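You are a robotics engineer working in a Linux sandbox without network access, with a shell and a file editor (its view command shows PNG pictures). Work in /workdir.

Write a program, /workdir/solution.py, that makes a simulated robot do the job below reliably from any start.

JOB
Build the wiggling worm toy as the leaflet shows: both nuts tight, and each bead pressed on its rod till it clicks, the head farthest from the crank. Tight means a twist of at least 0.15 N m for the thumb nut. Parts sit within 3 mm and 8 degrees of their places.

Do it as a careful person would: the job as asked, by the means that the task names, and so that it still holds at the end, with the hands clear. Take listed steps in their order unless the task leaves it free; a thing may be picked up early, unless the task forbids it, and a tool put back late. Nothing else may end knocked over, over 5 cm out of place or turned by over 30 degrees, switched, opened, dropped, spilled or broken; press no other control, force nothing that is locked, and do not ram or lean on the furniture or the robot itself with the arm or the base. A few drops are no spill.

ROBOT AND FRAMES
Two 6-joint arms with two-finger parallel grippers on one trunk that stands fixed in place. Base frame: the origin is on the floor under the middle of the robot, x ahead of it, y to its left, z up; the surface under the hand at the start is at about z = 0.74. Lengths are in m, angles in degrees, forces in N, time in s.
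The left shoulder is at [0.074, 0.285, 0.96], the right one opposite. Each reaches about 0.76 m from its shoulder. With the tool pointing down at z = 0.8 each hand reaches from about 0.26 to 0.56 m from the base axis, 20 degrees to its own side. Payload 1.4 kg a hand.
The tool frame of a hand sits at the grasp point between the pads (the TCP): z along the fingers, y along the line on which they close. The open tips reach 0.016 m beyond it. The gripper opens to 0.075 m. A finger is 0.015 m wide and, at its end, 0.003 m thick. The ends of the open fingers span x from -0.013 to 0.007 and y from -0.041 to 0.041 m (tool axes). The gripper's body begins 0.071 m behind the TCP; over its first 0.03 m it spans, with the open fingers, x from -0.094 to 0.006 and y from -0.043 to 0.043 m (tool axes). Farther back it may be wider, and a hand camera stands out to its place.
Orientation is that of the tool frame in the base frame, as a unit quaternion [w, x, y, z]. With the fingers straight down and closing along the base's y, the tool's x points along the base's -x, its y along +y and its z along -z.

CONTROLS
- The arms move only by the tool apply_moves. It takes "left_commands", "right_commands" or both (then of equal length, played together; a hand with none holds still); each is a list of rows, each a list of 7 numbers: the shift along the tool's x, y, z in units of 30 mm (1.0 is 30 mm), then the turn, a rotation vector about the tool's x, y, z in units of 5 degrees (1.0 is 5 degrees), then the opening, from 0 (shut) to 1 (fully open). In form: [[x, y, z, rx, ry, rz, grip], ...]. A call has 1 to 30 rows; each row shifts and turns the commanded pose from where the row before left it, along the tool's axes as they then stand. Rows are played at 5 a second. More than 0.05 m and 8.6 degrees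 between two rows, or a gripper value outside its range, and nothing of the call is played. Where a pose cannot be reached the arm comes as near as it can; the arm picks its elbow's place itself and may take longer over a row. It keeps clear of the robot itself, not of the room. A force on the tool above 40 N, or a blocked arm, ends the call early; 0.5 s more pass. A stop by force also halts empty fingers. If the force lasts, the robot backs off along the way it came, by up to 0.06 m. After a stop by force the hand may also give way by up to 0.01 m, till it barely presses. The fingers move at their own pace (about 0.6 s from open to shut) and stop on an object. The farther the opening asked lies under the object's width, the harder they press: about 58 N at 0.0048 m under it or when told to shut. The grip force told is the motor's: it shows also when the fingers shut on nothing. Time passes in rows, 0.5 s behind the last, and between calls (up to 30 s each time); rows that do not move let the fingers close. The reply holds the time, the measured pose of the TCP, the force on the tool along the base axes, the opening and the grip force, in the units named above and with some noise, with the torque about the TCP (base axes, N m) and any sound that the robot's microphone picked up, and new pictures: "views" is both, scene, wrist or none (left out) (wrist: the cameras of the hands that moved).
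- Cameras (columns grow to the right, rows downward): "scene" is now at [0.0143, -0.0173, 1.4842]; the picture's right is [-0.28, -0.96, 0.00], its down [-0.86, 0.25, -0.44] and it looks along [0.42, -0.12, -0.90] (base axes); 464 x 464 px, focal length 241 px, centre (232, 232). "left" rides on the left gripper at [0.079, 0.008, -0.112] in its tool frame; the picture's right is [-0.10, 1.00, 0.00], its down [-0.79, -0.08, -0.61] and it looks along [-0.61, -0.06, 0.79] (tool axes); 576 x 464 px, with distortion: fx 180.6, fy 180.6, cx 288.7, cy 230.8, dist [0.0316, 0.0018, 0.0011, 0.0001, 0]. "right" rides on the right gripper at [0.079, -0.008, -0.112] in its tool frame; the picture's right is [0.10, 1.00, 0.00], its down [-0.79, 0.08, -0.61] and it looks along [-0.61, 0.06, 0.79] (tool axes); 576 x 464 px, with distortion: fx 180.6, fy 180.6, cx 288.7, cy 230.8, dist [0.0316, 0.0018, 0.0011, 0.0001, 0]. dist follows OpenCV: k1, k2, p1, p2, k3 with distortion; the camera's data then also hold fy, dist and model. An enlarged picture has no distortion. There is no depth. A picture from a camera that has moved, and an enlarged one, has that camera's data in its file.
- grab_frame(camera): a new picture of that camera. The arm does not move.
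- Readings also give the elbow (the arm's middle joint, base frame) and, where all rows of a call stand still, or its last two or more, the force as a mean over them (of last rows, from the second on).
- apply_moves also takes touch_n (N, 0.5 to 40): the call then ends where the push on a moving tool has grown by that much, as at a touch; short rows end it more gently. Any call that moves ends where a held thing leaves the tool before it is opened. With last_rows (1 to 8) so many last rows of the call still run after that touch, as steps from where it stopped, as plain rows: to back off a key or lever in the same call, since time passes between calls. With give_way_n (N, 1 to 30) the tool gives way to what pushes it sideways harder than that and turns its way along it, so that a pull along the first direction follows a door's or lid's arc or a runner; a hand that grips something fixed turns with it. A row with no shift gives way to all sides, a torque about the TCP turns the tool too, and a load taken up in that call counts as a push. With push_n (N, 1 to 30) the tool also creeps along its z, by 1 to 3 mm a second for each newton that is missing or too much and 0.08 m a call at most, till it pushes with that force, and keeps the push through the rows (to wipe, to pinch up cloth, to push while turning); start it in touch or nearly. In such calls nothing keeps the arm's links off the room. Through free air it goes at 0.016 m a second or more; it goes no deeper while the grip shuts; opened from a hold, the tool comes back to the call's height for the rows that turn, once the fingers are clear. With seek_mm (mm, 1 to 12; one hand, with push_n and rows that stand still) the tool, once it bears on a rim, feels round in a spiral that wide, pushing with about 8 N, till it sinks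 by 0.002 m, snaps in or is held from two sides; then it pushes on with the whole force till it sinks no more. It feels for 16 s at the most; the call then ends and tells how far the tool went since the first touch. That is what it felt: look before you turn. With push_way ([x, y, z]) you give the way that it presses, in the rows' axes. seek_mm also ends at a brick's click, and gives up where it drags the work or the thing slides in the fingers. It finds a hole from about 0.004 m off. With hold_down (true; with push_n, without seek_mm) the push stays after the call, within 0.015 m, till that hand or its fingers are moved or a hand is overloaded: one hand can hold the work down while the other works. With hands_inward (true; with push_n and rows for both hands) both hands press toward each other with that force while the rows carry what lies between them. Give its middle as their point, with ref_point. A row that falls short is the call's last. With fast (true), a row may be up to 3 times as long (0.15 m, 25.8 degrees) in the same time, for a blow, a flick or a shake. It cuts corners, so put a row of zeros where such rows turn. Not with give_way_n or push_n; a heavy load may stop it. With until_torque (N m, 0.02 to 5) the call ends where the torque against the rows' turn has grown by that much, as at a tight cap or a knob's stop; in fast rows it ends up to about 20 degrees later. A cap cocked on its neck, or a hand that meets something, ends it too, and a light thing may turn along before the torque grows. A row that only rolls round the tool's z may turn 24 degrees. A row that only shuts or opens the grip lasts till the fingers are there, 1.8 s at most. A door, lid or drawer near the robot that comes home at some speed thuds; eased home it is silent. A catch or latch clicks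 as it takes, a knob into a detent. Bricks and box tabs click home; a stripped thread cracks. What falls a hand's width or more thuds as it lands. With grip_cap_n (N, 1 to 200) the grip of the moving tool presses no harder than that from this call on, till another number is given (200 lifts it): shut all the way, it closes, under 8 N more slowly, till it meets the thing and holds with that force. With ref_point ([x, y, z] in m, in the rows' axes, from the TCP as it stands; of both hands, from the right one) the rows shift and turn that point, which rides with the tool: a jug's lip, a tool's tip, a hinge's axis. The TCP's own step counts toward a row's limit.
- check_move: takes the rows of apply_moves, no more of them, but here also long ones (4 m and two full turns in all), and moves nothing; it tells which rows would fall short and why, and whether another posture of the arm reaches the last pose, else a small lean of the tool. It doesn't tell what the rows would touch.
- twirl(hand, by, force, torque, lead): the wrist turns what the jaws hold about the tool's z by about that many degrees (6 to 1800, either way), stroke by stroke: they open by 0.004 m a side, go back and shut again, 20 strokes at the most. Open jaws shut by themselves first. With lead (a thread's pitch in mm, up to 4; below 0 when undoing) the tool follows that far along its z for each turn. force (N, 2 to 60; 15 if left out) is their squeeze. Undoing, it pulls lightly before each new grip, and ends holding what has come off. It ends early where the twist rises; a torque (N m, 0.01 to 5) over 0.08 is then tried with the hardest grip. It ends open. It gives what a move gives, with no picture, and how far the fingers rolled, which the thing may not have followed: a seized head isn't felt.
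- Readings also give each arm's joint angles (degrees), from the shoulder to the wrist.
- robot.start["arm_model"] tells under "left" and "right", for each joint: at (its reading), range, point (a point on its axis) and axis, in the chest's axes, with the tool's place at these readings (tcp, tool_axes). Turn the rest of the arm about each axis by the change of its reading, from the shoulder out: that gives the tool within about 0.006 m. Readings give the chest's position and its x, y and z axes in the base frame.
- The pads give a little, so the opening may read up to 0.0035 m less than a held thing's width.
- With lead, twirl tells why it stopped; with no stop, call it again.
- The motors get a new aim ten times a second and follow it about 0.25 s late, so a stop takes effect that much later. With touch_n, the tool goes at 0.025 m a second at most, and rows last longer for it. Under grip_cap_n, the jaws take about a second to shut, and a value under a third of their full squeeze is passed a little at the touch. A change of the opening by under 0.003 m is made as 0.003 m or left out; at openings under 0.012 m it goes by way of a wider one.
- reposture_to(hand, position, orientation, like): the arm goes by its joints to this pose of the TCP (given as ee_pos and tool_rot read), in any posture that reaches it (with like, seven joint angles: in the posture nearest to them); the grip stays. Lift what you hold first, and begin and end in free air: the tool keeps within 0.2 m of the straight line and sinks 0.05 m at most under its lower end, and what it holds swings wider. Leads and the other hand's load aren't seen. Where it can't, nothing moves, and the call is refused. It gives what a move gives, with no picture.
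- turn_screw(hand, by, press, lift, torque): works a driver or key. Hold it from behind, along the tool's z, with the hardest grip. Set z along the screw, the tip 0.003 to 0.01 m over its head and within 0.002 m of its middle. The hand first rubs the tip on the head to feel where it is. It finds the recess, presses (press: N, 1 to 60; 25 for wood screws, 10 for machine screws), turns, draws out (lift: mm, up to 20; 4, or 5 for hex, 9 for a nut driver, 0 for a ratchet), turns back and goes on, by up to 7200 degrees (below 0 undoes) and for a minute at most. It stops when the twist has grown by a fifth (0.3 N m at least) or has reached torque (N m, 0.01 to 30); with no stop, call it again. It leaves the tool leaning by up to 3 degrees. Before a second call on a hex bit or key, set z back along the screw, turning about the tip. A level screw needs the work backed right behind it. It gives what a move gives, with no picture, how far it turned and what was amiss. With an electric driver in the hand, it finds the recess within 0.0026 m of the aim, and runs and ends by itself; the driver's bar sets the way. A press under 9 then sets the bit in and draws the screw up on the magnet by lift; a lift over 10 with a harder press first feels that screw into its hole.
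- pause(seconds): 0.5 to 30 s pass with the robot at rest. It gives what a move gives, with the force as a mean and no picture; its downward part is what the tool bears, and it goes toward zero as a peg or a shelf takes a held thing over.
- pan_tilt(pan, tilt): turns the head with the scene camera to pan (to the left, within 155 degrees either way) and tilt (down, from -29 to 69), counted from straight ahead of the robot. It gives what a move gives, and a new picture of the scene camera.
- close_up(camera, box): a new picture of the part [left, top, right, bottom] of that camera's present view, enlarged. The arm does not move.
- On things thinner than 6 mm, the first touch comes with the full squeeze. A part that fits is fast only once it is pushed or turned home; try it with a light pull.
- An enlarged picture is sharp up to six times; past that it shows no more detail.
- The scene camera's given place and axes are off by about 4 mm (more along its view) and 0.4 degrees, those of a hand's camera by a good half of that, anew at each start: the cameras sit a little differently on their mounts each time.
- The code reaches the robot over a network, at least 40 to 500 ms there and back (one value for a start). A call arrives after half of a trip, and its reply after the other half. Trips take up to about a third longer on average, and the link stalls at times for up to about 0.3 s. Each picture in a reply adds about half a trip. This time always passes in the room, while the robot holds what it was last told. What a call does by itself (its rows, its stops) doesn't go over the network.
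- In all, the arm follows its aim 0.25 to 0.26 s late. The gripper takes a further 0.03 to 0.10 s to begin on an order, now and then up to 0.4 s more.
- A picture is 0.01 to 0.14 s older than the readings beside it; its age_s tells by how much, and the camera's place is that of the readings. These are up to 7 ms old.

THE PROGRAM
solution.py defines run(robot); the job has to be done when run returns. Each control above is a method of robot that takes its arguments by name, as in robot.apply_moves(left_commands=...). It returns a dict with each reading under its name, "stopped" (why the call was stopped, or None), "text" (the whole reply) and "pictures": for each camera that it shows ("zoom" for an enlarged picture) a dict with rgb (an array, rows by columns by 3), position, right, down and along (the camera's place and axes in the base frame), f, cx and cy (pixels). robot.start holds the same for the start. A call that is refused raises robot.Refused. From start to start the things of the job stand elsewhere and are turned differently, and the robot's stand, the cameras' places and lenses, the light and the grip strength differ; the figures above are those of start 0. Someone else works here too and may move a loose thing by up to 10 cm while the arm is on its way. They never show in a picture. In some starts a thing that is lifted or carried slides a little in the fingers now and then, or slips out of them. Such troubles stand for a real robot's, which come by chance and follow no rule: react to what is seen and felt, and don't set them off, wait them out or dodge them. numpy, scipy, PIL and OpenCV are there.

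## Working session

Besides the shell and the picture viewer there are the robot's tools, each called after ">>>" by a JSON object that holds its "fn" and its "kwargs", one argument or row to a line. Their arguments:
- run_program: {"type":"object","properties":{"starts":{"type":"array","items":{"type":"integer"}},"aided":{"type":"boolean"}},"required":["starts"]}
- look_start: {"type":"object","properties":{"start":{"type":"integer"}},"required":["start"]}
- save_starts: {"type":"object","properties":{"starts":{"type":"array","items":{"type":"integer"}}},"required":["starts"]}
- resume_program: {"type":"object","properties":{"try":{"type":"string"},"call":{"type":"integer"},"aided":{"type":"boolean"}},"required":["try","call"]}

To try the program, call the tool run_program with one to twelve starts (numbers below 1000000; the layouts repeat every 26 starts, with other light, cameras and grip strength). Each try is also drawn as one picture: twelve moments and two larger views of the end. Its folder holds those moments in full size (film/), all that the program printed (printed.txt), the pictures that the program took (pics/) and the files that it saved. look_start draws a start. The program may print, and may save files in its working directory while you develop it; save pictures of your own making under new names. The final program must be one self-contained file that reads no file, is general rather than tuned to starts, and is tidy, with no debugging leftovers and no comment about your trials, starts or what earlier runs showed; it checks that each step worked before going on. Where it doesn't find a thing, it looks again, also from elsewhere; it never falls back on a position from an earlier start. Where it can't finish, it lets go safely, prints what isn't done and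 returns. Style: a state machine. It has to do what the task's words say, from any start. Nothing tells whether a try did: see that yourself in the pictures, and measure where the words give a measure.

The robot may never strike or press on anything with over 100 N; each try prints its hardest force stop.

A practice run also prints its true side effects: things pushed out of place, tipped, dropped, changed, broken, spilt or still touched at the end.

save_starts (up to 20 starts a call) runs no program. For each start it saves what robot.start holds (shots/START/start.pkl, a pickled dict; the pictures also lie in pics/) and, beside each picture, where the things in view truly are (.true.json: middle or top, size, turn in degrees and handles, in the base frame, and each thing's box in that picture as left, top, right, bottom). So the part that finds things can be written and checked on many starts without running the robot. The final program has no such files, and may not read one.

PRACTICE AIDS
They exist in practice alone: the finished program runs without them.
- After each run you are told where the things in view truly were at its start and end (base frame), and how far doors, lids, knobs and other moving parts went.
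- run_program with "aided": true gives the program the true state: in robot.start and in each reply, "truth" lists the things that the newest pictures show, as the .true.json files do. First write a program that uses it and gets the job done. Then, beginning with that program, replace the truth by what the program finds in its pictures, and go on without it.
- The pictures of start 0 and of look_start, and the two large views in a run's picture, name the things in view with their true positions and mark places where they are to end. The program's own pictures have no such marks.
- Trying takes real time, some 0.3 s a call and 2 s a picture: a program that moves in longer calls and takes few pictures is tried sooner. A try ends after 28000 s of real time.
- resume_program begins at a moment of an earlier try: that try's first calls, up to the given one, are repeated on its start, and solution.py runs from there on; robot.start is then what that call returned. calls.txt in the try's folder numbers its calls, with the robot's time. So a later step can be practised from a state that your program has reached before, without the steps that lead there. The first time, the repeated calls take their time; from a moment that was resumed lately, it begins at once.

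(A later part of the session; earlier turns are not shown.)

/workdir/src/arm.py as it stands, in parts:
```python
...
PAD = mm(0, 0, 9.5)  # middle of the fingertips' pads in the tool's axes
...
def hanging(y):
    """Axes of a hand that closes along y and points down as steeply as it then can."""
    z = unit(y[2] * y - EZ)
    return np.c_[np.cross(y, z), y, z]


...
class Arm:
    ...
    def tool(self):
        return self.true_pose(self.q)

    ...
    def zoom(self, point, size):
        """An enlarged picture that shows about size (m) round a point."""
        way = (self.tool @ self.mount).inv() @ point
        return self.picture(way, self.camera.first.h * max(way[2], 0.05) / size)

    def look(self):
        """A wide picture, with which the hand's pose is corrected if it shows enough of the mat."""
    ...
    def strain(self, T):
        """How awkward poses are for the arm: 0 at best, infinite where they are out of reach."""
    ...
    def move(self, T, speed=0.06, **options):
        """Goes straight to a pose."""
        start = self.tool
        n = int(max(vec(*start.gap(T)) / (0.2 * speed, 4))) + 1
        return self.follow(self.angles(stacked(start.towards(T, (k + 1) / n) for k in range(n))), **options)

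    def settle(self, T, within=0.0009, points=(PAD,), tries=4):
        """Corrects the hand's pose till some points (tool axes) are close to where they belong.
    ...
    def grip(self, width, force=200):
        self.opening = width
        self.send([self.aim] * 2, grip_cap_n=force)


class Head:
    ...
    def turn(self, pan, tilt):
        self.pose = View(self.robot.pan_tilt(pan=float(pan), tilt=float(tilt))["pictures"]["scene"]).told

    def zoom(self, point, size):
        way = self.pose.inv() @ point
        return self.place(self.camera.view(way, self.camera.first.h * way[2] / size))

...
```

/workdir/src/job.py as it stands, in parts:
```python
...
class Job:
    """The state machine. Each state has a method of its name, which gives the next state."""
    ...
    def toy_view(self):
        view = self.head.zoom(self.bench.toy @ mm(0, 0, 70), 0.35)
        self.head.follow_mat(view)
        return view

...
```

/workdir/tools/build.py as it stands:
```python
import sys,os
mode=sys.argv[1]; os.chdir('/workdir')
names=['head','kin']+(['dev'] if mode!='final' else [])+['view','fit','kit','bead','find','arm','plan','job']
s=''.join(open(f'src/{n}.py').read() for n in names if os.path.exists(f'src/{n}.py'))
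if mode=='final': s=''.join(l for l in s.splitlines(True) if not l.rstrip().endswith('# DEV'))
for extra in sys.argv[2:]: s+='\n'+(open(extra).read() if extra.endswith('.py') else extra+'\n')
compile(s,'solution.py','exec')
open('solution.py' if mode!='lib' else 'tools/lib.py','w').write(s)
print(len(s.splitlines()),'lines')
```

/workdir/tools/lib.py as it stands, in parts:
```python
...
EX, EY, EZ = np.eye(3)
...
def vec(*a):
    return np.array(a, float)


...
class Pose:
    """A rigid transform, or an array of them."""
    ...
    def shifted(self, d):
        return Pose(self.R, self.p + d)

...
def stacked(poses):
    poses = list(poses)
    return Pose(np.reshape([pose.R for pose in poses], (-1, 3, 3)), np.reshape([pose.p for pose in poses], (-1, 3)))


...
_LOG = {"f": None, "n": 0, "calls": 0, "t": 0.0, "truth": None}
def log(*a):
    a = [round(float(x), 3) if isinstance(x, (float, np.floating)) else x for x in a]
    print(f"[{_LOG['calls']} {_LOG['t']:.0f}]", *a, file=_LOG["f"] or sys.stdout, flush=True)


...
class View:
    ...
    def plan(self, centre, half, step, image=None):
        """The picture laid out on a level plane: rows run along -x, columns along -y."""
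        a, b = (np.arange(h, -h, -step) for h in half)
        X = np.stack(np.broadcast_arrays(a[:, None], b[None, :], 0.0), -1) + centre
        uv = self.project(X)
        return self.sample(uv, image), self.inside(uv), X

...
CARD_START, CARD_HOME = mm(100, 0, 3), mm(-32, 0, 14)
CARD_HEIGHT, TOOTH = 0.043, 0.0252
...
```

>>> {"fn": "run_program", "kwargs": {
  "starts": [9,35,61,87,18,44,70,96,4,103],
  "aided": true
}}

```text
start 9: the program ran to its end; ended at 241 s after 180 calls; force stops 0; side effects: wig bead3 on the floor; picture: runs/031_start9/film.png
truly, at the start (base frame, m): guide bar middle [0.415, -0.063, 0.758], turned -90.0 degrees; grass card middle [0.66, -0.063, 0.773], turned -90.0 degrees; push rod middle [0.47, 0.204, 0.791], turned -90.0 degrees; push rod middle [0.52, 0.204, 0.791], turned -90.0 degrees; push rod middle [0.57, 0.204, 0.791], turned -90.0 degrees; push rod middle [0.62, 0.204, 0.791], turned -90.0 degrees; push rod middle [0.47, 0.156, 0.791], turned -90.0 degrees; push rod middle [0.52, 0.156, 0.791], turned -90.0 degrees; push rod middle [0.57, 0.156, 0.791], turned -90.0 degrees; push rod middle [0.62, 0.156, 0.791], turned -90.0 degrees; thumb nut middle [0.48, -0.048, 0.755], turned -168.0 degrees; thumb nut middle [0.357, -0.084, 0.752], turned -154.0 degrees; head bead middle [0.561, -0.465, 0.753], turned 171.0 degrees; body bead middle [0.462, -0.331, 0.762], turned -93.0 degrees; body bead middle [0.63, -0.363, 0.762], turned -90.0 degrees; body bead middle [0.352, -0.231, 0.753], turned 53.0 degrees
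truly, at the end (base frame, m): guide bar middle [0.402, -0.063, 0.758], turned -91.0 degrees; grass card middle [0.516, -0.065, 0.784], turned -91.0 degrees; push rod middle [0.464, 0.203, 0.791], turned -91.0 degrees; push rod middle [0.514, 0.202, 0.791], turned -91.0 degrees; push rod middle [0.563, 0.2, 0.791], turned -91.0 degrees; push rod middle [0.613, 0.199, 0.791], turned -91.0 degrees; push rod middle [0.462, 0.155, 0.791], turned -91.0 degrees; push rod middle [0.512, 0.154, 0.791], turned -91.0 degrees; push rod middle [0.562, 0.152, 0.791], turned -91.0 degrees; push rod middle [0.612, 0.151, 0.791], turned -91.0 degrees; thumb nut middle [0.468, -0.049, 0.755], turned -169.0 degrees; thumb nut middle [0.345, -0.083, 0.752], turned -158.0 degrees; head bead middle [0.561, -0.465, 0.753], turned 171.0 degrees; body bead middle [0.443, -0.332, 0.762], turned -94.0 degrees; body bead middle [0.61, -0.368, 0.762], turned -91.0 degrees; body bead middle [0.441, -0.409, 0.753], turned 108.0 degrees
take: the part has slipped from the fingers
take: the part has slipped from the fingers
take: the part has slipped from the fingers
Not done: guide bar, thumb nut 1, thumb nut 2, push rod 8, push rod 7, push rod 6, push rod 5, push rod 4, push rod 3, push rod 2, push rod 1, grey bead on rod 2, grey bead on rod 4, grey bead on rod 6, grey bead on rod 8, blue bead on rod 3, blue bead on rod 5, blue bead on rod 7, head on rod 1

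start 35: the program ran to its end; ended at 256 s after 215 calls; force stops 0; side effects: wig bead3 on the floor; picture: runs/031_start35/film.png
truly, at the start (base frame, m): guide bar middle [0.415, -0.063, 0.758], turned -90.0 degrees; grass card middle [0.66, -0.063, 0.773], turned -90.0 degrees; push rod middle [0.47, 0.204, 0.791], turned -90.0 degrees; push rod middle [0.52, 0.204, 0.791], turned -90.0 degrees; push rod middle [0.57, 0.204, 0.791], turned -90.0 degrees; push rod middle [0.62, 0.204, 0.791], turned -90.0 degrees; push rod middle [0.47, 0.156, 0.791], turned -90.0 degrees; push rod middle [0.52, 0.156, 0.791], turned -90.0 degrees; push rod middle [0.57, 0.156, 0.791], turned -90.0 degrees; push rod middle [0.62, 0.156, 0.791], turned -90.0 degrees; thumb nut middle [0.48, -0.048, 0.755], turned -168.0 degrees; thumb nut middle [0.357, -0.084, 0.752], turned -154.0 degrees; head bead middle [0.561, -0.465, 0.753], turned 171.0 degrees; body bead middle [0.462, -0.331, 0.762], turned -93.0 degrees; body bead middle [0.63, -0.363, 0.762], turned -90.0 degrees; body bead middle [0.352, -0.231, 0.753], turned 53.0 degrees
truly, at the end (base frame, m): guide bar middle [0.401, -0.063, 0.758], turned -91.0 degrees; grass card middle [0.514, -0.065, 0.784], turned -91.0 degrees; push rod middle [0.463, 0.202, 0.791], turned -91.0 degrees; push rod middle [0.513, 0.201, 0.791], turned -91.0 degrees; push rod middle [0.563, 0.2, 0.791], turned -91.0 degrees; push rod middle [0.612, 0.199, 0.791], turned -91.0 degrees; push rod middle [0.461, 0.154, 0.791], turned -91.0 degrees; push rod middle [0.511, 0.153, 0.791], turned -91.0 degrees; push rod middle [0.561, 0.152, 0.791], turned -91.0 degrees; push rod middle [0.611, 0.151, 0.791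], turned -91.0 degrees; thumb nut middle [0.466, -0.05, 0.755], turned -169.0 degrees; thumb nut middle [0.344, -0.084, 0.753], turned -159.0 degrees; head bead middle [0.561, -0.465, 0.753], turned 171.0 degrees; body bead middle [0.442, -0.332, 0.762], turned -95.0 degrees; body bead middle [0.609, -0.368, 0.762], turned -91.0 degrees; body bead middle [0.441, -0.409, 0.753], turned 107.0 degrees
take: the part has slipped from the fingers
take: the part has slipped from the fingers
take: the part has slipped from the fingers
take: the part has slipped from the fingers
Not done: guide bar, thumb nut 1, thumb nut 2, push rod 8, push rod 7, push rod 6, push rod 5, push rod 4, push rod 3, push rod 2, push rod 1, grey bead on rod 2, grey bead on rod 4, grey bead on rod 6, grey bead on rod 8, blue bead on rod 3, blue bead on rod 5, blue bead on rod 7, head on rod 1

start 61: the program ran to its end; ended at 127 s after 110 calls; force stops 0; side effects: none; picture: runs/031_start61/film.png
truly, at the start (base frame, m): guide bar middle [0.415, -0.063, 0.758], turned -90.0 degrees; grass card middle [0.66, -0.063, 0.773], turned -90.0 degrees; push rod middle [0.47, 0.204, 0.791], turned -90.0 degrees; push rod middle [0.52, 0.204, 0.791], turned -90.0 degrees; push rod middle [0.57, 0.204, 0.791], turned -90.0 degrees; push rod middle [0.62, 0.204, 0.791], turned -90.0 degrees; push rod middle [0.47, 0.156, 0.791], turned -90.0 degrees; push rod middle [0.52, 0.156, 0.791], turned -90.0 degrees; push rod middle [0.57, 0.156, 0.791], turned -90.0 degrees; push rod middle [0.62, 0.156, 0.791], turned -90.0 degrees; thumb nut middle [0.48, -0.048, 0.755], turned -168.0 degrees; thumb nut middle [0.357, -0.084, 0.752], turned -154.0 degrees; head bead middle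 [0.561, -0.465, 0.753], turned 171.0 degrees; body bead middle [0.462, -0.331, 0.762], turned -93.0 degrees; body bead middle [0.63, -0.363, 0.762], turned -90.0 degrees; body bead middle [0.352, -0.231, 0.753], turned 53.0 degrees
truly, at the end (base frame, m): guide bar middle [0.413, -0.063, 0.758], turned -90.0 degrees; grass card middle [0.527, -0.063, 0.784], turned -90.0 degrees; push rod middle [0.469, 0.204, 0.791], turned -90.0 degrees; push rod middle [0.519, 0.204, 0.791], turned -90.0 degrees; push rod middle [0.569, 0.204, 0.791], turned -90.0 degrees; push rod middle [0.619, 0.204, 0.791], turned -90.0 degrees; push rod middle [0.469, 0.156, 0.791], turned -90.0 degrees; push rod middle [0.519, 0.156, 0.791], turned -90.0 degrees; push rod middle [0.569, 0.156, 0.791], turned -90.0 degrees; push rod middle [0.619, 0.156, 0.791], turned -90.0 degrees; thumb nut middle [0.478, -0.048, 0.755], turned -168.0 degrees; thumb nut middle [0.356, -0.084, 0.752], turned -154.0 degrees; head bead middle [0.561, -0.465, 0.753], turned 171.0 degrees; body bead middle [0.46, -0.331, 0.762], turned -93.0 degrees; body bead middle [0.628, -0.363, 0.762], turned -90.0 degrees; body bead middle [0.35, -0.231, 0.753], turned 54.0 degrees
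Not done: guide bar, thumb nut 1, thumb nut 2, push rod 8, push rod 7, push rod 6, push rod 5, push rod 4, push rod 3, push rod 2, push rod 1, grey bead on rod 2, grey bead on rod 4, grey bead on rod 6, grey bead on rod 8, blue bead on rod 3, blue bead on rod 5, blue bead on rod 7, head on rod 1

start 87: the program ran to its end; ended at 284 s after 213 calls; force stops 0; side effects: none; picture: runs/031_start87/film.png
truly, at the start (base frame, m): guide bar middle [0.415, -0.063, 0.758], turned -90.0 degrees; grass card middle [0.66, -0.063, 0.773], turned -90.0 degrees; push rod middle [0.47, 0.204, 0.791], turned -90.0 degrees; push rod middle [0.52, 0.204, 0.791], turned -90.0 degrees; push rod middle [0.57, 0.204, 0.791], turned -90.0 degrees; push rod middle [0.62, 0.204, 0.791], turned -90.0 degrees; push rod middle [0.47, 0.156, 0.791], turned -90.0 degrees; push rod middle [0.52, 0.156, 0.791], turned -90.0 degrees; push rod middle [0.57, 0.156, 0.791], turned -90.0 degrees; thumb nut middle [0.48, -0.048, 0.755], turned -168.0 degrees; thumb nut middle [0.357, -0.084, 0.752], turned -154.0 degrees; head bead middle [0.561, -0.465, 0.753], turned 171.0 degrees; body bead middle [0.63, -0.363, 0.762], turned -90.0 degrees; body bead middle [0.352, -0.231, 0.753], turned 53.0 degrees; body bead middle [0.442, -0.408, 0.754], turned 110.0 degrees; body bead middle [0.474, -0.193, 0.762], turned -169.0 degrees
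truly, at the end (base frame, m): guide bar middle [0.411, -0.063, 0.758], turned -90.0 degrees; grass card middle [0.524, -0.064, 0.784], turned -90.0 degrees; push rod middle [0.467, 0.204, 0.791], turned -90.0 degrees; push rod middle [0.517, 0.204, 0.791], turned -90.0 degrees; push rod middle [0.567, 0.203, 0.791], turned -90.0 degrees; push rod middle [0.617, 0.203, 0.791], turned -90.0 degrees; push rod middle [0.467, 0.156, 0.791], turned -90.0 degrees; push rod middle [0.517, 0.156, 0.791], turned -90.0 degrees; push rod middle [0.567, 0.155, 0.791], turned -90.0 degrees; push rod middle [0.617, 0.155, 0.791], turned -90.0 degrees; thumb nut middle [0.476, -0.048, 0.755], turned -168.0 degrees; thumb nut middle [0.354, -0.084, 0.753], turned -155.0 degrees; head bead middle [0.561, -0.465, 0.753], turned 171.0 degrees; body bead middle [0.457, -0.331, 0.762], turned -93.0 degrees; body bead middle [0.624, -0.364, 0.762], turned -90.0 degrees; body bead middle [0.346, -0.231, 0.753], turned 54.0 degrees
take: the part has slipped from the fingers
take: the part has slipped from the fingers
take: the part has slipped from the fingers
take: the part has slipped from the fingers
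Not done: guide bar, thumb nut 1, thumb nut 2, push rod 8, push rod 7, push rod 6, push rod 5, push rod 4, push rod 3, push rod 2, push rod 1, grey bead on rod 2, grey bead on rod 4, grey bead on rod 6, grey bead on rod 8, blue bead on rod 3, blue bead on rod 5, blue bead on rod 7, head on rod 1

start 18: the program ran to its end; ended at 186 s after 132 calls; force stops 0; side effects: none; picture: runs/031_start18/film.png
truly, at the start (base frame, m): guide bar middle [0.415, -0.013, 0.758], turned -90.0 degrees; grass card middle [0.66, -0.013, 0.773], turned -90.0 degrees; push rod middle [0.47, 0.254, 0.791], turned -90.0 degrees; push rod middle [0.52, 0.254, 0.791], turned -90.0 degrees; push rod middle [0.57, 0.254, 0.791], turned -90.0 degrees; push rod middle [0.62, 0.254, 0.791], turned -90.0 degrees; push rod middle [0.47, 0.206, 0.791], turned -90.0 degrees; push rod middle [0.52, 0.206, 0.791], turned -90.0 degrees; push rod middle [0.57, 0.206, 0.791], turned -90.0 degrees; push rod middle [0.62, 0.206, 0.791], turned -90.0 degrees; thumb nut middle [0.352, 0.052, 0.746], turned -23.0 degrees; thumb nut middle [0.36, -0.098, 0.753], turned 34.0 degrees; head bead middle [0.548, -0.394, 0.753], turned 140.0 degrees; body bead middle [0.417, -0.212, 0.762], turned 149.0 degrees; body bead middle [0.63, -0.313, 0.762], turned -90.0 degrees; body bead middle [0.481, -0.198, 0.762], turned -126.0 degrees
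truly, at the end (base frame, m): guide bar middle [0.408, -0.013, 0.758], turned -91.0 degrees; grass card middle [0.522, -0.014, 0.784], turned -91.0 degrees; push rod middle [0.516, 0.253, 0.791], turned -91.0 degrees; push rod middle [0.566, 0.252, 0.791], turned -91.0 degrees; push rod middle [0.616, 0.252, 0.791], turned -91.0 degrees; push rod middle [0.465, 0.205, 0.791], turned -91.0 degrees; push rod middle [0.515, 0.205, 0.791], turned -91.0 degrees; push rod middle [0.565, 0.204, 0.791], turned -91.0 degrees; push rod middle [0.615, 0.204, 0.791], turned -91.0 degrees; thumb nut middle [0.346, 0.052, 0.746], turned -20.0 degrees; thumb nut middle [0.351, -0.098, 0.753], turned 32.0 degrees; head bead middle [0.548, -0.394, 0.753], turned 140.0 degrees; body bead middle [0.409, -0.212, 0.762], turned 149.0 degrees; body bead middle [0.621, -0.315, 0.762], turned -90.0 degrees; body bead middle [0.473, -0.199, 0.762], turned -126.0 degrees; body bead middle [0.477, -0.359, 0.753], turned -7.0 degrees
take: the part has slipped from the fingers
take: the part has slipped from the fingers
Not done: guide bar, thumb nut 1, thumb nut 2, push rod 8, push rod 7, push rod 6, push rod 5, push rod 4, push rod 3, push rod 2, push rod 1, grey bead on rod 2, grey bead on rod 4, grey bead on rod 6, grey bead on rod 8, blue bead on rod 3, blue bead on rod 5, blue bead on rod 7, head on rod 1

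start 44: the program ran to its end; ended at 119 s after 80 calls; force stops 0; side effects: none; picture: runs/031_start44/film.png
truly, at the start (base frame, m): guide bar middle [0.415, -0.013, 0.758], turned -90.0 degrees; grass card middle [0.66, -0.013, 0.773], turned -90.0 degrees; push rod middle [0.47, 0.254, 0.791], turned -90.0 degrees; push rod middle [0.52, 0.254, 0.791], turned -90.0 degrees; push rod middle [0.57, 0.254, 0.791], turned -90.0 degrees; push rod middle [0.62, 0.254, 0.791], turned -90.0 degrees; push rod middle [0.47, 0.206, 0.791], turned -90.0 degrees; push rod middle [0.52, 0.206, 0.791], turned -90.0 degrees; push rod middle [0.57, 0.206, 0.791], turned -90.0 degrees; thumb nut middle [0.352, 0.052, 0.746], turned -23.0 degrees; thumb nut middle [0.36, -0.098, 0.753], turned 34.0 degrees; head bead middle [0.548, -0.394, 0.753], turned 140.0 degrees; body bead middle [0.417, -0.212, 0.762], turned 149.0 degrees; body bead middle [0.63, -0.313, 0.762], turned -90.0 degrees; body bead middle [0.481, -0.198, 0.762], turned -126.0 degrees; body bead middle [0.477, -0.359, 0.753], turned -8.0 degrees
truly, at the end (base frame, m): guide bar middle [0.415, -0.013, 0.758], turned -90.0 degrees; grass card middle [0.527, -0.012, 0.784], turned -90.0 degrees; push rod middle [0.52, 0.254, 0.791], turned -90.0 degrees; push rod middle [0.57, 0.254, 0.791], turned -90.0 degrees; push rod middle [0.62, 0.254, 0.791], turned -90.0 degrees; push rod middle [0.47, 0.206, 0.791], turned -90.0 degrees; push rod middle [0.52, 0.206, 0.791], turned -90.0 degrees; push rod middle [0.57, 0.206, 0.791], turned -90.0 degrees; push rod middle [0.62, 0.206, 0.791], turned -90.0 degrees; thumb nut middle [0.352, 0.052, 0.746], turned -23.0 degrees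; thumb nut middle [0.36, -0.098, 0.753], turned 34.0 degrees; head bead middle [0.548, -0.394, 0.753], turned 140.0 degrees; body bead middle [0.417, -0.212, 0.762], turned 149.0 degrees; body bead middle [0.63, -0.313, 0.762], turned -90.0 degrees; body bead middle [0.481, -0.198, 0.762], turned -126.0 degrees; body bead middle [0.477, -0.359, 0.753], turned -8.0 degrees
Not done: guide bar, thumb nut 1, thumb nut 2, push rod 8, push rod 7, push rod 6, push rod 5, push rod 4, push rod 3, push rod 2, push rod 1, grey bead on rod 2, grey bead on rod 4, grey bead on rod 6, grey bead on rod 8, blue bead on rod 3, blue bead on rod 5, blue bead on rod 7, head on rod 1

start 70: the program ran to its end; ended at 98 s after 73 calls; force stops 0; side effects: none; picture: runs/031_start70/film.png
truly, at the start (base frame, m): guide bar middle [0.415, -0.013, 0.758], turned -90.0 degrees; grass card middle [0.66, -0.013, 0.773], turned -90.0 degrees; push rod middle [0.47, 0.254, 0.791], turned -90.0 degrees; push rod middle [0.52, 0.254, 0.791], turned -90.0 degrees; push rod middle [0.57, 0.254, 0.791], turned -90.0 degrees; push rod middle [0.62, 0.254, 0.791], turned -90.0 degrees; push rod middle [0.47, 0.206, 0.791], turned -90.0 degrees; push rod middle [0.52, 0.206, 0.791], turned -90.0 degrees; push rod middle [0.57, 0.206, 0.791], turned -90.0 degrees; push rod middle [0.62, 0.206, 0.791], turned -90.0 degrees; thumb nut middle [0.352, 0.052, 0.746], turned -23.0 degrees; thumb nut middle [0.36, -0.098, 0.753], turned 34.0 degrees; head bead middle [0.548, -0.394, 0.753], turned 140.0 degrees; body bead middle [0.417, -0.212, 0.762], turned 149.0 degrees; body bead middle [0.481, -0.198, 0.762], turned -126.0 degrees; body bead middle [0.477, -0.359,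 0.753], turned -8.0 degrees
truly, at the end (base frame, m): guide bar middle [0.415, -0.013, 0.758], turned -90.0 degrees; grass card middle [0.528, -0.012, 0.784], turned -90.0 degrees; push rod middle [0.52, 0.254, 0.791], turned -90.0 degrees; push rod middle [0.57, 0.254, 0.791], turned -90.0 degrees; push rod middle [0.62, 0.254, 0.791], turned -90.0 degrees; push rod middle [0.47, 0.206, 0.791], turned -90.0 degrees; push rod middle [0.52, 0.206, 0.791], turned -90.0 degrees; push rod middle [0.57, 0.206, 0.791], turned -90.0 degrees; push rod middle [0.62, 0.206, 0.791], turned -90.0 degrees; thumb nut middle [0.352, 0.052, 0.746], turned -23.0 degrees; thumb nut middle [0.36, -0.098, 0.753], turned 34.0 degrees; head bead middle [0.548, -0.394, 0.753], turned 140.0 degrees; body bead middle [0.417, -0.212, 0.762], turned 149.0 degrees; body bead middle [0.63, -0.313, 0.762], turned -90.0 degrees; body bead middle [0.481, -0.198, 0.762], turned -126.0 degrees; body bead middle [0.477, -0.359, 0.753], turned -8.0 degrees
Not done: guide bar, thumb nut 1, thumb nut 2, push rod 8, push rod 7, push rod 6, push rod 5, push rod 4, push rod 3, push rod 2, push rod 1, grey bead on rod 2, grey bead on rod 4, grey bead on rod 6, grey bead on rod 8, blue bead on rod 3, blue bead on rod 5, blue bead on rod 7, head on rod 1

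start 96: the program ran to its end; ended at 132 s after 106 calls; force stops 0; side effects: none; picture: runs/031_start96/film.png
truly, at the start (base frame, m): guide bar middle [0.415, -0.013, 0.758], turned -90.0 degrees; grass card middle [0.66, -0.013, 0.773], turned -90.0 degrees; push rod middle [0.47, 0.254, 0.791], turned -90.0 degrees; push rod middle [0.52, 0.254, 0.791], turned -90.0 degrees; push rod middle [0.57, 0.254, 0.791], turned -90.0 degrees; push rod middle [0.62, 0.254, 0.791], turned -90.0 degrees; push rod middle [0.47, 0.206, 0.791], turned -90.0 degrees; push rod middle [0.52, 0.206, 0.791], turned -90.0 degrees; push rod middle [0.57, 0.206, 0.791], turned -90.0 degrees; push rod middle [0.62, 0.206, 0.791], turned -90.0 degrees; thumb nut middle [0.352, 0.052, 0.746], turned -23.0 degrees; thumb nut middle [0.36, -0.098, 0.753], turned 34.0 degrees; head bead middle [0.548, -0.394, 0.753], turned 140.0 degrees; body bead middle [0.417, -0.212, 0.762], turned 149.0 degrees; body bead middle [0.63, -0.313, 0.762], turned -90.0 degrees; body bead middle [0.481, -0.198, 0.762], turned -126.0 degrees
truly, at the end (base frame, m): guide bar middle [0.407, -0.014, 0.758], turned -91.0 degrees; grass card middle [0.52, -0.015, 0.784], turned -91.0 degrees; push rod middle [0.516, 0.252, 0.791], turned -91.0 degrees; push rod middle [0.566, 0.251, 0.791], turned -91.0 degrees; push rod middle [0.616, 0.25, 0.791], turned -91.0 degrees; push rod middle [0.466, 0.205, 0.791], turned -91.0 degrees; push rod middle [0.516, 0.204, 0.791], turned -91.0 degrees; push rod middle [0.566, 0.203, 0.791], turned -91.0 degrees; push rod middle [0.615, 0.202, 0.791], turned -91.0 degrees; thumb nut middle [0.345, 0.052, 0.746], turned -19.0 degrees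; thumb nut middle [0.35, -0.098, 0.753], turned 33.0 degrees; head bead middle [0.548, -0.394, 0.753], turned 140.0 degrees; body bead middle [0.406, -0.213, 0.762], turned 148.0 degrees; body bead middle [0.618, -0.317, 0.762], turned -91.0 degrees; body bead middle [0.471, -0.199, 0.762], turned -127.0 degrees; body bead middle [0.477, -0.36, 0.753], turned -6.0 degrees
take: the part has slipped from the fingers
Not done: guide bar, thumb nut 1, thumb nut 2, push rod 8, push rod 7, push rod 6, push rod 5, push rod 4, push rod 3, push rod 2, push rod 1, grey bead on rod 2, grey bead on rod 4, grey bead on rod 6, grey bead on rod 8, blue bead on rod 3, blue bead on rod 5, blue bead on rod 7, head on rod 1

start 4: the program ran to its end; ended at 98 s after 69 calls; force stops 0; side effects: none; picture: runs/031_start4/film.png
truly, at the start (base frame, m): guide bar middle [0.306, 0.125, 0.755], turned -90.0 degrees; grass card middle [0.61, 0.037, 0.773], turned -90.0 degrees; push rod middle [0.42, 0.304, 0.791], turned -90.0 degrees; push rod middle [0.47, 0.304, 0.791], turned -90.0 degrees; push rod middle [0.52, 0.304, 0.791], turned -90.0 degrees; push rod middle [0.57, 0.304, 0.791], turned -90.0 degrees; push rod middle [0.42, 0.256, 0.791], turned -90.0 degrees; push rod middle [0.47, 0.256, 0.791], turned -90.0 degrees; push rod middle [0.52, 0.256, 0.791], turned -90.0 degrees; push rod middle [0.57, 0.256, 0.791], turned -90.0 degrees; thumb nut middle [0.427, -0.027, 0.755], turned -107.0 degrees; thumb nut middle [0.357, -0.099, 0.755], turned 82.0 degrees; head bead middle [0.553, -0.309, 0.753], turned -49.0 degrees; body bead middle [0.423, 0.044, 0.762], turned -41.0 degrees; body bead middle [0.58, -0.263, 0.762], turned -90.0 degrees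; body bead middle [0.403, -0.222, 0.762], turned 77.0 degrees
truly, at the end (base frame, m): guide bar middle [0.306, 0.125, 0.755], turned -90.0 degrees; grass card middle [0.478, 0.038, 0.784], turned -90.0 degrees; push rod middle [0.42, 0.304, 0.791], turned -90.0 degrees; push rod middle [0.47, 0.304, 0.791], turned -90.0 degrees; push rod middle [0.42, 0.256, 0.791], turned -90.0 degrees; push rod middle [0.57, 0.256, 0.791], turned -90.0 degrees; thumb nut middle [0.427, -0.027, 0.755], turned -107.0 degrees; thumb nut middle [0.357, -0.099, 0.755], turned 82.0 degrees; head bead middle [0.553, -0.309, 0.753], turned -49.0 degrees; body bead middle [0.423, 0.044, 0.762], turned -41.0 degrees; body bead middle [0.58, -0.263, 0.762], turned -90.0 degrees; body bead middle [0.403, -0.222, 0.762], turned 77.0 degrees; body bead middle [0.336, -0.351, 0.753], turned 120.0 degrees; body bead middle [0.42, -0.13, 0.762], turned -108.0 degrees; body bead middle [0.577, -0.175, 0.762], turned 170.0 degrees; body bead middle [0.462, -0.278, 0.762], turned 178.0 degrees
Not done: guide bar, thumb nut 1, thumb nut 2, push rod 8, push rod 7, push rod 6, push rod 5, push rod 4, push rod 3, push rod 2, push rod 1, grey bead on rod 2, grey bead on rod 4, grey bead on rod 6, grey bead on rod 8, blue bead on rod 3, blue bead on rod 5, blue bead on rod 7, head on rod 1

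start 103: the program ran to its end; ended at 89 s after 68 calls; force stops 0; side effects: none; picture: runs/031_start103/film.png
truly, at the start (base frame, m): guide bar middle [0.265, -0.013, 0.758], turned -90.0 degrees; grass card middle [0.51, -0.013, 0.773], turned -90.0 degrees; push rod middle [0.32, 0.254, 0.791], turned -90.0 degrees; push rod middle [0.37, 0.254, 0.791], turned -90.0 degrees; push rod middle [0.42, 0.254, 0.791], turned -90.0 degrees; push rod middle [0.47, 0.254, 0.791], turned -90.0 degrees; push rod middle [0.32, 0.206, 0.791], turned -90.0 degrees; push rod middle [0.37, 0.206, 0.791], turned -90.0 degrees; push rod middle [0.42, 0.206, 0.791], turned -90.0 degrees; push rod middle [0.47, 0.206, 0.791], turned -90.0 degrees; thumb nut middle [0.208, 0.057, 0.752], turned -77.0 degrees; thumb nut middle [0.243, -0.209, 0.755], turned 153.0 degrees; head bead middle [0.392, -0.376, 0.753], turned -179.0 degrees; body bead middle [0.314, -0.164, 0.762], turned -29.0 degrees; body bead middle [0.48, -0.313, 0.762], turned -90.0 degrees; body bead middle [0.253, -0.291, 0.762], turned 151.0 degrees
truly, at the end (base frame, m): guide bar middle [0.265, -0.013, 0.758], turned -90.0 degrees; grass card middle [0.378, -0.013, 0.784], turned -90.0 degrees; push rod middle [0.32, 0.254, 0.791], turned -90.0 degrees; push rod middle [0.37, 0.254, 0.791], turned -90.0 degrees; push rod middle [0.42, 0.254, 0.791], turned -90.0 degrees; push rod middle [0.47, 0.254, 0.791], turned -90.0 degrees; push rod middle [0.32, 0.206, 0.791], turned -90.0 degrees; push rod middle [0.37, 0.206, 0.791], turned -90.0 degrees; push rod middle [0.42, 0.206, 0.791], turned -90.0 degrees; push rod middle [0.47, 0.206, 0.791], turned -90.0 degrees;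 thumb nut middle [0.208, 0.057, 0.752], turned -77.0 degrees; thumb nut middle [0.243, -0.209, 0.755], turned 153.0 degrees; head bead middle [0.392, -0.376, 0.753], turned -179.0 degrees; body bead middle [0.314, -0.164, 0.762], turned -29.0 degrees; body bead middle [0.48, -0.313, 0.762], turned -90.0 degrees; body bead middle [0.253, -0.291, 0.762], turned 151.0 degrees
Not done: guide bar, thumb nut 1, thumb nut 2, push rod 8, push rod 7, push rod 6, push rod 5, push rod 4, push rod 3, push rod 2, push rod 1, grey bead on rod 2, grey bead on rod 4, grey bead on rod 6, grey bead on rod 8, blue bead on rod 3, blue bead on rod 5, blue bead on rod 7, head on rod 1
```

```bash
cd /workdir; for s in 9 35 61 18 96 44; do echo == $s; grep -E "plan|gripped|lever|TRUE|MAT|TROUBLE" runs/031_start$s/log.txt | head -11 | cut -c1-130; done
```

```text
== 9
[48 71]    plan right 8.001 at [98.42 -0.22  2.85] [ 10.  74.  34.  49.  59. -80.] pitch [32.86 14.  ] 
[59 89]    gripped 5.3 [ 3.62 -1.38  0.93] 5.9
[60 89]    TRUE 2 [([0.657, -0.063, 0.775], 7, -90.0)] k -3
[62 93]    TRUE [([0.655, -0.061, 0.783], 10, -91.0)]
[62 93]    lever [-1.77  4.17 22.07] [-11.74   4.67  47.16] 5.3 4.0 [ 3.8  1.  -5.6]
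[66 98] TROUBLE Slipped('the part has slipped from the fingers')
[68 98]    MAT 1.825 0.379 0.166 [1232.      1.      0.16  580.    652.  ]
[81 107]    plan right 8.5 at [99.54 -0.1   2.94] [ 13.  74.  33.  48.  65. -78.] pitch [26.83 16.  ] 
[91 130]    gripped 5.0 [0.94 0.21 4.25] 5.9
[92 130]    TRUE 2 [([0.654, -0.064, 0.775], 8, -90.0)] k -3
[93 134] TROUBLE Slipped('the part has slipped from the fingers')
== 35
[54 74]    plan right 8.251 at [100.38  -0.22   2.9 ] [ 13.  72.  37.  46.  65. -79.] pitch [26.83 16.  ] 
[65 89]    gripped 7.0 [ 3.4  -0.77  0.77] 3.9
[66 89]    TRUE 3 [([0.658, -0.063, 0.774], 6, -90.0)] k -3
[67 93] TROUBLE Slipped('the part has slipped from the fingers')
[82 102]    plan right 8.388 at [100.48  -0.32   2.87] [ 13.  73.  35.  47.  65. -79.] pitch [26.83 16.  ] 
[93 122]    gripped 7.0 [ 3.76 -1.95 -0.99] 7.1
[94 122]    TRUE 3 [([0.658, -0.063, 0.774], 6, -90.0)] k -3
[95 126] TROUBLE Slipped('the part has slipped from the fingers')
[97 126]    MAT 4.662 1.073 0.344 [1299.      1.      0.18  619.    680.  ]
[110 135]    plan right 7.971 at [99.93 -0.36  2.86] [ 11.  73.  35.  49.  59. -80.] pitch [32.86 14.  ] 
[120 154]    gripped 5.0 [2.45 0.01 0.89] 7.0
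== 61
[48 66]    plan right 8.235 at [100.01  -0.31   2.94] [ 12.  72.  38.  45.  66. -79.] pitch [26.83 16.  ] 
[57 80]    gripped 4.1 [1.19 0.78 1.45] 41.7
[58 80]    TRUE 1.5 [([0.654, -0.064, 0.778], 13, -90.0)] k -3
[59 81]    TRUE again 3.7 5.1
[61 85]    TRUE [([0.646, -0.067, 0.805], 23, -95.0)]
[61 85]    lever [-14.62   5.84  52.67] [-15.22   6.73  53.09] 3.0 1.4 [ 1.9 -0.2 -0.6]
[66 88]    TRUE [([0.643, -0.066, 0.81], 25, -96.0)]
[66 88]    lever [-18.05   4.42  59.27] [-17.97   6.73  62.7 ] 3.0 1.4 [4.2 1.2 0.2]
[71 91]    TRUE [([0.639, -0.067, 0.817], 26, -96.0)]
[71 91]    lever [-21.5    4.23  68.91] [-20.73   6.73  72.32] 3.0 0.8 [ 0.  -0.1 -1.4]
[76 93]    TRUE [([0.637, -0.069, 0.827], 27, -97.0)]
== 18
[31 53]    plan right 8.969 at [100.33  -0.1    2.91] [ 16.  73.  37.  41.  63. -73.] pitch [32.13 18.  ] 
[41 70]    gripped 6.2 [3.15 1.07 1.24] 35.0
[42 70]    TRUE 2 [([0.657, -0.013, 0.775], 8, -90.0)] k -3
[43 71]    TRUE again 6.0 33.2
[44 75] TROUBLE Slipped('the part has slipped from the fingers')
[46 75]    MAT 5.021 1.355 0.409 [1407.      1.      0.17  671.    736.  ]
[59 85]    plan right 8.299 at [99.9   0.36  2.87] [ 16.  73.  36.  44.  63. -72.] pitch [32.52 16.  ] 
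[71 111]    gripped 4.8 [ 1.62 -1.29  3.6 ] 57.7
[72 111]    TRUE 2 [([0.652, -0.015, 0.775], 7, -90.0)] k -3
[73 112]    TRUE again 5.6 6.1
[74 115] TROUBLE Slipped('the part has slipped from the fingers')
== 96
[31 47]    plan right 9.088 at [100.27  -0.05   2.89] [ 16.  74.  35.  42.  63. -73.] pitch [32.13 18.  ] 
[43 64]    gripped 6.1 [2.91 0.03 9.73] 6.4
[44 64]    TRUE 2 [([0.658, -0.013, 0.774], 6, -90.0)] k -3
[45 68] TROUBLE Slipped('the part has slipped from the fingers')
[47 68]    MAT 2.036 0.669 0.225 [1342.      1.      0.17  601.    741.  ]
[60 77]    plan right 8.684 at [100.5   -0.14   2.84] [ 16.  76.  30.  47.  63. -73.] pitch [32.52 16.  ] 
[71 96]    gripped 4.0 [ 1.25 -0.49  1.07] 49.7
[72 96]    TRUE 2 [([0.653, -0.015, 0.777], 9, -90.0)] k -3
[73 97]    TRUE again 5.0 6.4
[75 101]    TRUE [([0.645, -0.014, 0.788], 16, -93.0)]
[75 101]    lever [-12.98   6.6   42.46] [-15.24   6.69  53.21] 2.9 6.9 [-4.  -0.7  0.2]
== 44
[35 60]    plan right 8.92 at [98.9  -0.1   2.77] [ 16.  73.  38.  40.  63. -73.] pitch [32.13 18.  ] 
[47 79]    gripped 5.0 [1.08 1.7  3.76] 3.9
[48 79]    TRUE 3 [([0.657, -0.013, 0.775], 12, -90.0)] k -3
[50 83]    TRUE [([0.651, -0.009, 0.802], 22, -93.0)]
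[50 83]    lever [-14.42   8.04  54.71] [-17.11   6.64  52.64] 2.9 7.6 [ 3.5  1.6 -0.5]
[55 87]    TRUE [([0.641, -0.011, 0.807], 21, -93.0)]
[55 87]    lever [-22.86   5.07  60.44] [-20.2    6.64  62.15] 2.9 7.2 [10.2  3.4 -0.1]
```

```bash
cd /workdir && cat > exp/e32.py <<'E'


def _truths():
    T = {t["name"]: t for t in _LOG["truth"] or []}
    c = T.get("grass card")
    return c and (np.array(c["centre"]) * 1e3, c.get("tilt"), c.get("yaw"))


def _take(self):
    arm, bench = self.arm, self.bench
    card = bench.site @ Pose(None, CARD_START)
    s = np.sign(self.plan.tool.R[0, 1])

    def pose(k, lean, z, dx, pitch=34):
        return Pose(hanging(s * card.R @ turn(EY, -lean) @ EX), card @ vec(dx / 1e3, k * TOOTH, z / 1e3)) @ Pose(turn(EY, -pitch)) @ Pose(None, -PAD)

    def tell(tag, T):
        self.head.zoom(card.p, 0.3)
        log("  X", tag, (arm.tool @ PAD - T @ PAD) * 1e3, "w", arm.width * 1e3, "F", arm.reply[arm.side + "_gripper_force"], arm.force, *_truths())

    def go(T):
        self.toy_view()
        arm.move(T, 0.03)
        arm.look()
        arm.settle(T, 0.001, tries=3)

    def lift(T, by, out):
        z0 = arm.tool.p[2]
        for h in np.arange(0.003, 0.03, 0.002):
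            arm.move(T.shifted(vec(out * min(h / by, 1), 0, z0 - T.p[2] + h)), 0.01, free=False)
            if arm.tool.p[2] > z0 + by:
                break
        return h

    arm.opening = 0.024
    arm.move(pose(-1, 20, 60, -8), 0.04)
    for name, cap, dx, out in (("cap2", 2, 3, 0.001), ("fixed", 0, 2.3, 0.005), ("cap4", 4, 4, 0.001)):
        T = pose(-1, 22, 24, dx)
        go(T)
        tell(name + " at " + str(arm.strain(stacked([T]))), T)
        arm.grip(0, cap) if cap else arm.grip(0.013)
        tell("   shut", T)
        h = lift(T, 0.005, out)
        tell(f"   lifted {h:.3f}", T)
        arm.grip(0.024)
    for z, dx in ((26, 0), (26, 0), (22, 0), (22, 0), (30, -1), (30, -1), (26, -3), (26, -3)):
        T = pose(-2, 18, z, dx)
        go(T)
        arm.grip(0)
        tell(f"hard {z} {dx}", T)
        arm.grip(0.024)
    self.toy_view()
    raise SystemExit


Job.take = _take
E
python3 tools/build.py dev exp/e32.py 'STOP_AT=("bar",0)'
```

```text
2607 lines
```

>>> {"fn": "run_program", "kwargs": {
  "starts": [35,18,96],
  "aided": true
}}

```text
start 35: the program ran to its end; ended at 171 s after 161 calls; force stops 0; side effects: none; picture: runs/032_start35/film.png
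truly, at the start (base frame, m): guide bar middle [0.415, -0.063, 0.758], turned -90.0 degrees; grass card middle [0.66, -0.063, 0.773], turned -90.0 degrees; push rod middle [0.47, 0.204, 0.791], turned -90.0 degrees; push rod middle [0.52, 0.204, 0.791], turned -90.0 degrees; push rod middle [0.57, 0.204, 0.791], turned -90.0 degrees; push rod middle [0.62, 0.204, 0.791], turned -90.0 degrees; push rod middle [0.47, 0.156, 0.791], turned -90.0 degrees; push rod middle [0.52, 0.156, 0.791], turned -90.0 degrees; push rod middle [0.57, 0.156, 0.791], turned -90.0 degrees; push rod middle [0.62, 0.156, 0.791], turned -90.0 degrees; thumb nut middle [0.48, -0.048, 0.755], turned -168.0 degrees; thumb nut middle [0.357, -0.084, 0.752], turned -154.0 degrees; head bead middle [0.561, -0.465, 0.753], turned 171.0 degrees; body bead middle [0.462, -0.331, 0.762], turned -93.0 degrees; body bead middle [0.63, -0.363, 0.762], turned -90.0 degrees; body bead middle [0.352, -0.231, 0.753], turned 53.0 degrees
truly, at the end (base frame, m): guide bar middle [0.414, -0.066, 0.758], turned -90.0 degrees; grass card middle [0.676, -0.065, 0.758], turned -90.0 degrees; push rod middle [0.461, 0.2, 0.791], turned -90.0 degrees; push rod middle [0.611, 0.2, 0.791], turned -92.0 degrees; push rod middle [0.461, 0.152, 0.791], turned -90.0 degrees; push rod middle [0.511, 0.152, 0.791], turned -91.0 degrees; push rod middle [0.611, 0.152, 0.791], turned -92.0 degrees; thumb nut middle [0.479, -0.051, 0.755], turned -168.0 degrees; thumb nut middle [0.342, -0.084, 0.746], turned -173.0 degrees; body bead middle [0.626, -0.367, 0.762], turned -90.0 degrees; body bead middle [0.341, -0.231, 0.753], turned 54.0 degrees; body bead middle [0.47, -0.196, 0.762], turned -170.0 degrees; body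 bead middle [0.626, -0.228, 0.762], turned 107.0 degrees; wiggler project board middle [0.62, -0.08, 0.755], turned -90.0 degrees; cam shaft middle [0.562, -0.076, 0.795], turned to -0.0 degrees (shut 0.0, open 360.0); toy frame middle [0.559, -0.066, 0.803], turned -90.0 degrees
truly, parts that move: cam shaft turns from 0 (shut) to 360 (open) degrees: -0 at the start, -0 to -0 on the way, -0 at the end

start 18: the program ran to its end; ended at 169 s after 138 calls; force stops 0; side effects: none; picture: runs/032_start18/film.png
truly, at the start (base frame, m): guide bar middle [0.415, -0.013, 0.758], turned -90.0 degrees; grass card middle [0.66, -0.013, 0.773], turned -90.0 degrees; push rod middle [0.47, 0.254, 0.791], turned -90.0 degrees; push rod middle [0.52, 0.254, 0.791], turned -90.0 degrees; push rod middle [0.57, 0.254, 0.791], turned -90.0 degrees; push rod middle [0.62, 0.254, 0.791], turned -90.0 degrees; push rod middle [0.47, 0.206, 0.791], turned -90.0 degrees; push rod middle [0.52, 0.206, 0.791], turned -90.0 degrees; push rod middle [0.57, 0.206, 0.791], turned -90.0 degrees; push rod middle [0.62, 0.206, 0.791], turned -90.0 degrees; thumb nut middle [0.352, 0.052, 0.746], turned -23.0 degrees; thumb nut middle [0.36, -0.098, 0.753], turned 34.0 degrees; head bead middle [0.548, -0.394, 0.753], turned 140.0 degrees; body bead middle [0.417, -0.212, 0.762], turned 149.0 degrees; body bead middle [0.63, -0.313, 0.762], turned -90.0 degrees; body bead middle [0.481, -0.198, 0.762], turned -126.0 degrees
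truly, at the end (base frame, m): guide bar middle [0.414, -0.013, 0.758], turned -90.0 degrees; grass card middle [0.683, -0.014, 0.759], turned -90.0 degrees; push rod middle [0.619, 0.254, 0.791], turned -90.0 degrees; push rod middle [0.469, 0.206, 0.791], turned -90.0 degrees; push rod middle [0.619, 0.206, 0.791], turned -90.0 degrees; thumb nut middle [0.351, 0.052, 0.746], turned -22.0 degrees; thumb nut middle [0.359, -0.098, 0.753], turned 34.0 degrees; head bead middle [0.548, -0.394, 0.753], turned 140.0 degrees; body bead middle [0.416, -0.212, 0.762], turned 149.0 degrees; body bead middle [0.629, -0.313, 0.762], turned -90.0 degrees; body bead middle [0.48, -0.198, 0.762], turned -126.0 degrees; body bead middle [0.655, -0.27, 0.762], turned -174.0 degrees; body bead middle [0.659, -0.224, 0.762], turned -40.0 degrees; body bead middle [0.499, -0.313, 0.762], turned -90.0 degrees; wiggler project board middle [0.63, -0.025, 0.755], turned -90.0 degrees; cam shaft middle [0.56, -0.023, 0.795], turned to -0.0 degrees (shut 0.0, open 360.0)
truly, parts that move: cam shaft turns from 0 (shut) to 360 (open) degrees: -0 at the start, -0 to -0 on the way, -0 at the end

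start 96: the program ran to its end; ended at 179 s after 154 calls; force stops 0; side effects: wig nut0 on the floor; wig nut1 on the floor; picture: runs/032_start96/film.png
truly, at the start (base frame, m): guide bar middle [0.415, -0.013, 0.758], turned -90.0 degrees; grass card middle [0.66, -0.013, 0.773], turned -90.0 degrees; push rod middle [0.47, 0.254, 0.791], turned -90.0 degrees; push rod middle [0.52, 0.254, 0.791], turned -90.0 degrees; push rod middle [0.57, 0.254, 0.791], turned -90.0 degrees; push rod middle [0.62, 0.254, 0.791], turned -90.0 degrees; push rod middle [0.47, 0.206, 0.791], turned -90.0 degrees; push rod middle [0.52, 0.206, 0.791], turned -90.0 degrees; push rod middle [0.57, 0.206, 0.791], turned -90.0 degrees; push rod middle [0.62, 0.206, 0.791], turned -90.0 degrees; thumb nut middle [0.352, 0.052, 0.746], turned -23.0 degrees; thumb nut middle [0.36, -0.098, 0.753], turned 34.0 degrees; head bead middle [0.548, -0.394, 0.753], turned 140.0 degrees; body bead middle [0.417, -0.212, 0.762], turned 149.0 degrees; body bead middle [0.63, -0.313, 0.762], turned -90.0 degrees; body bead middle [0.481, -0.198, 0.762], turned -126.0 degrees
truly, at the end (base frame, m): guide bar middle [0.384, -0.012, 0.758], turned -92.0 degrees; grass card middle [0.619, 0.004, 0.774], turned -92.0 degrees; push rod middle [0.59, 0.247, 0.791], turned -96.0 degrees; push rod middle [0.438, 0.205, 0.791], turned -87.0 degrees; push rod middle [0.588, 0.199, 0.791], turned -99.0 degrees; thumb nut middle [0.72, 0.085, 0.006], turned -59.0 degrees; thumb nut middle [0.386, -0.102, 0.013], turned 88.0 degrees; head bead middle [0.548, -0.394, 0.753], turned 140.0 degrees; body bead middle [0.376, -0.211, 0.762], turned 146.0 degrees; body bead middle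 [0.589, -0.319, 0.762], turned -91.0 degrees; body bead middle [0.442, -0.199, 0.762], turned -127.0 degrees; body bead middle [0.617, -0.277, 0.762], turned -175.0 degrees; body bead middle [0.627, -0.231, 0.762], turned -41.0 degrees; body bead middle [0.458, -0.315, 0.762], turned -92.0 degrees; wiggler project board middle [0.588, -0.033, 0.755], turned -92.0 degrees; cam shaft middle [0.538, -0.027, 0.795], turned to -0.0 degrees (shut 0.0, open 360.0)
truly, parts that move: cam shaft turns from 0 (shut) to 360 (open) degrees: -0 at the start, -0 to -0 on the way, -0 at the end
```

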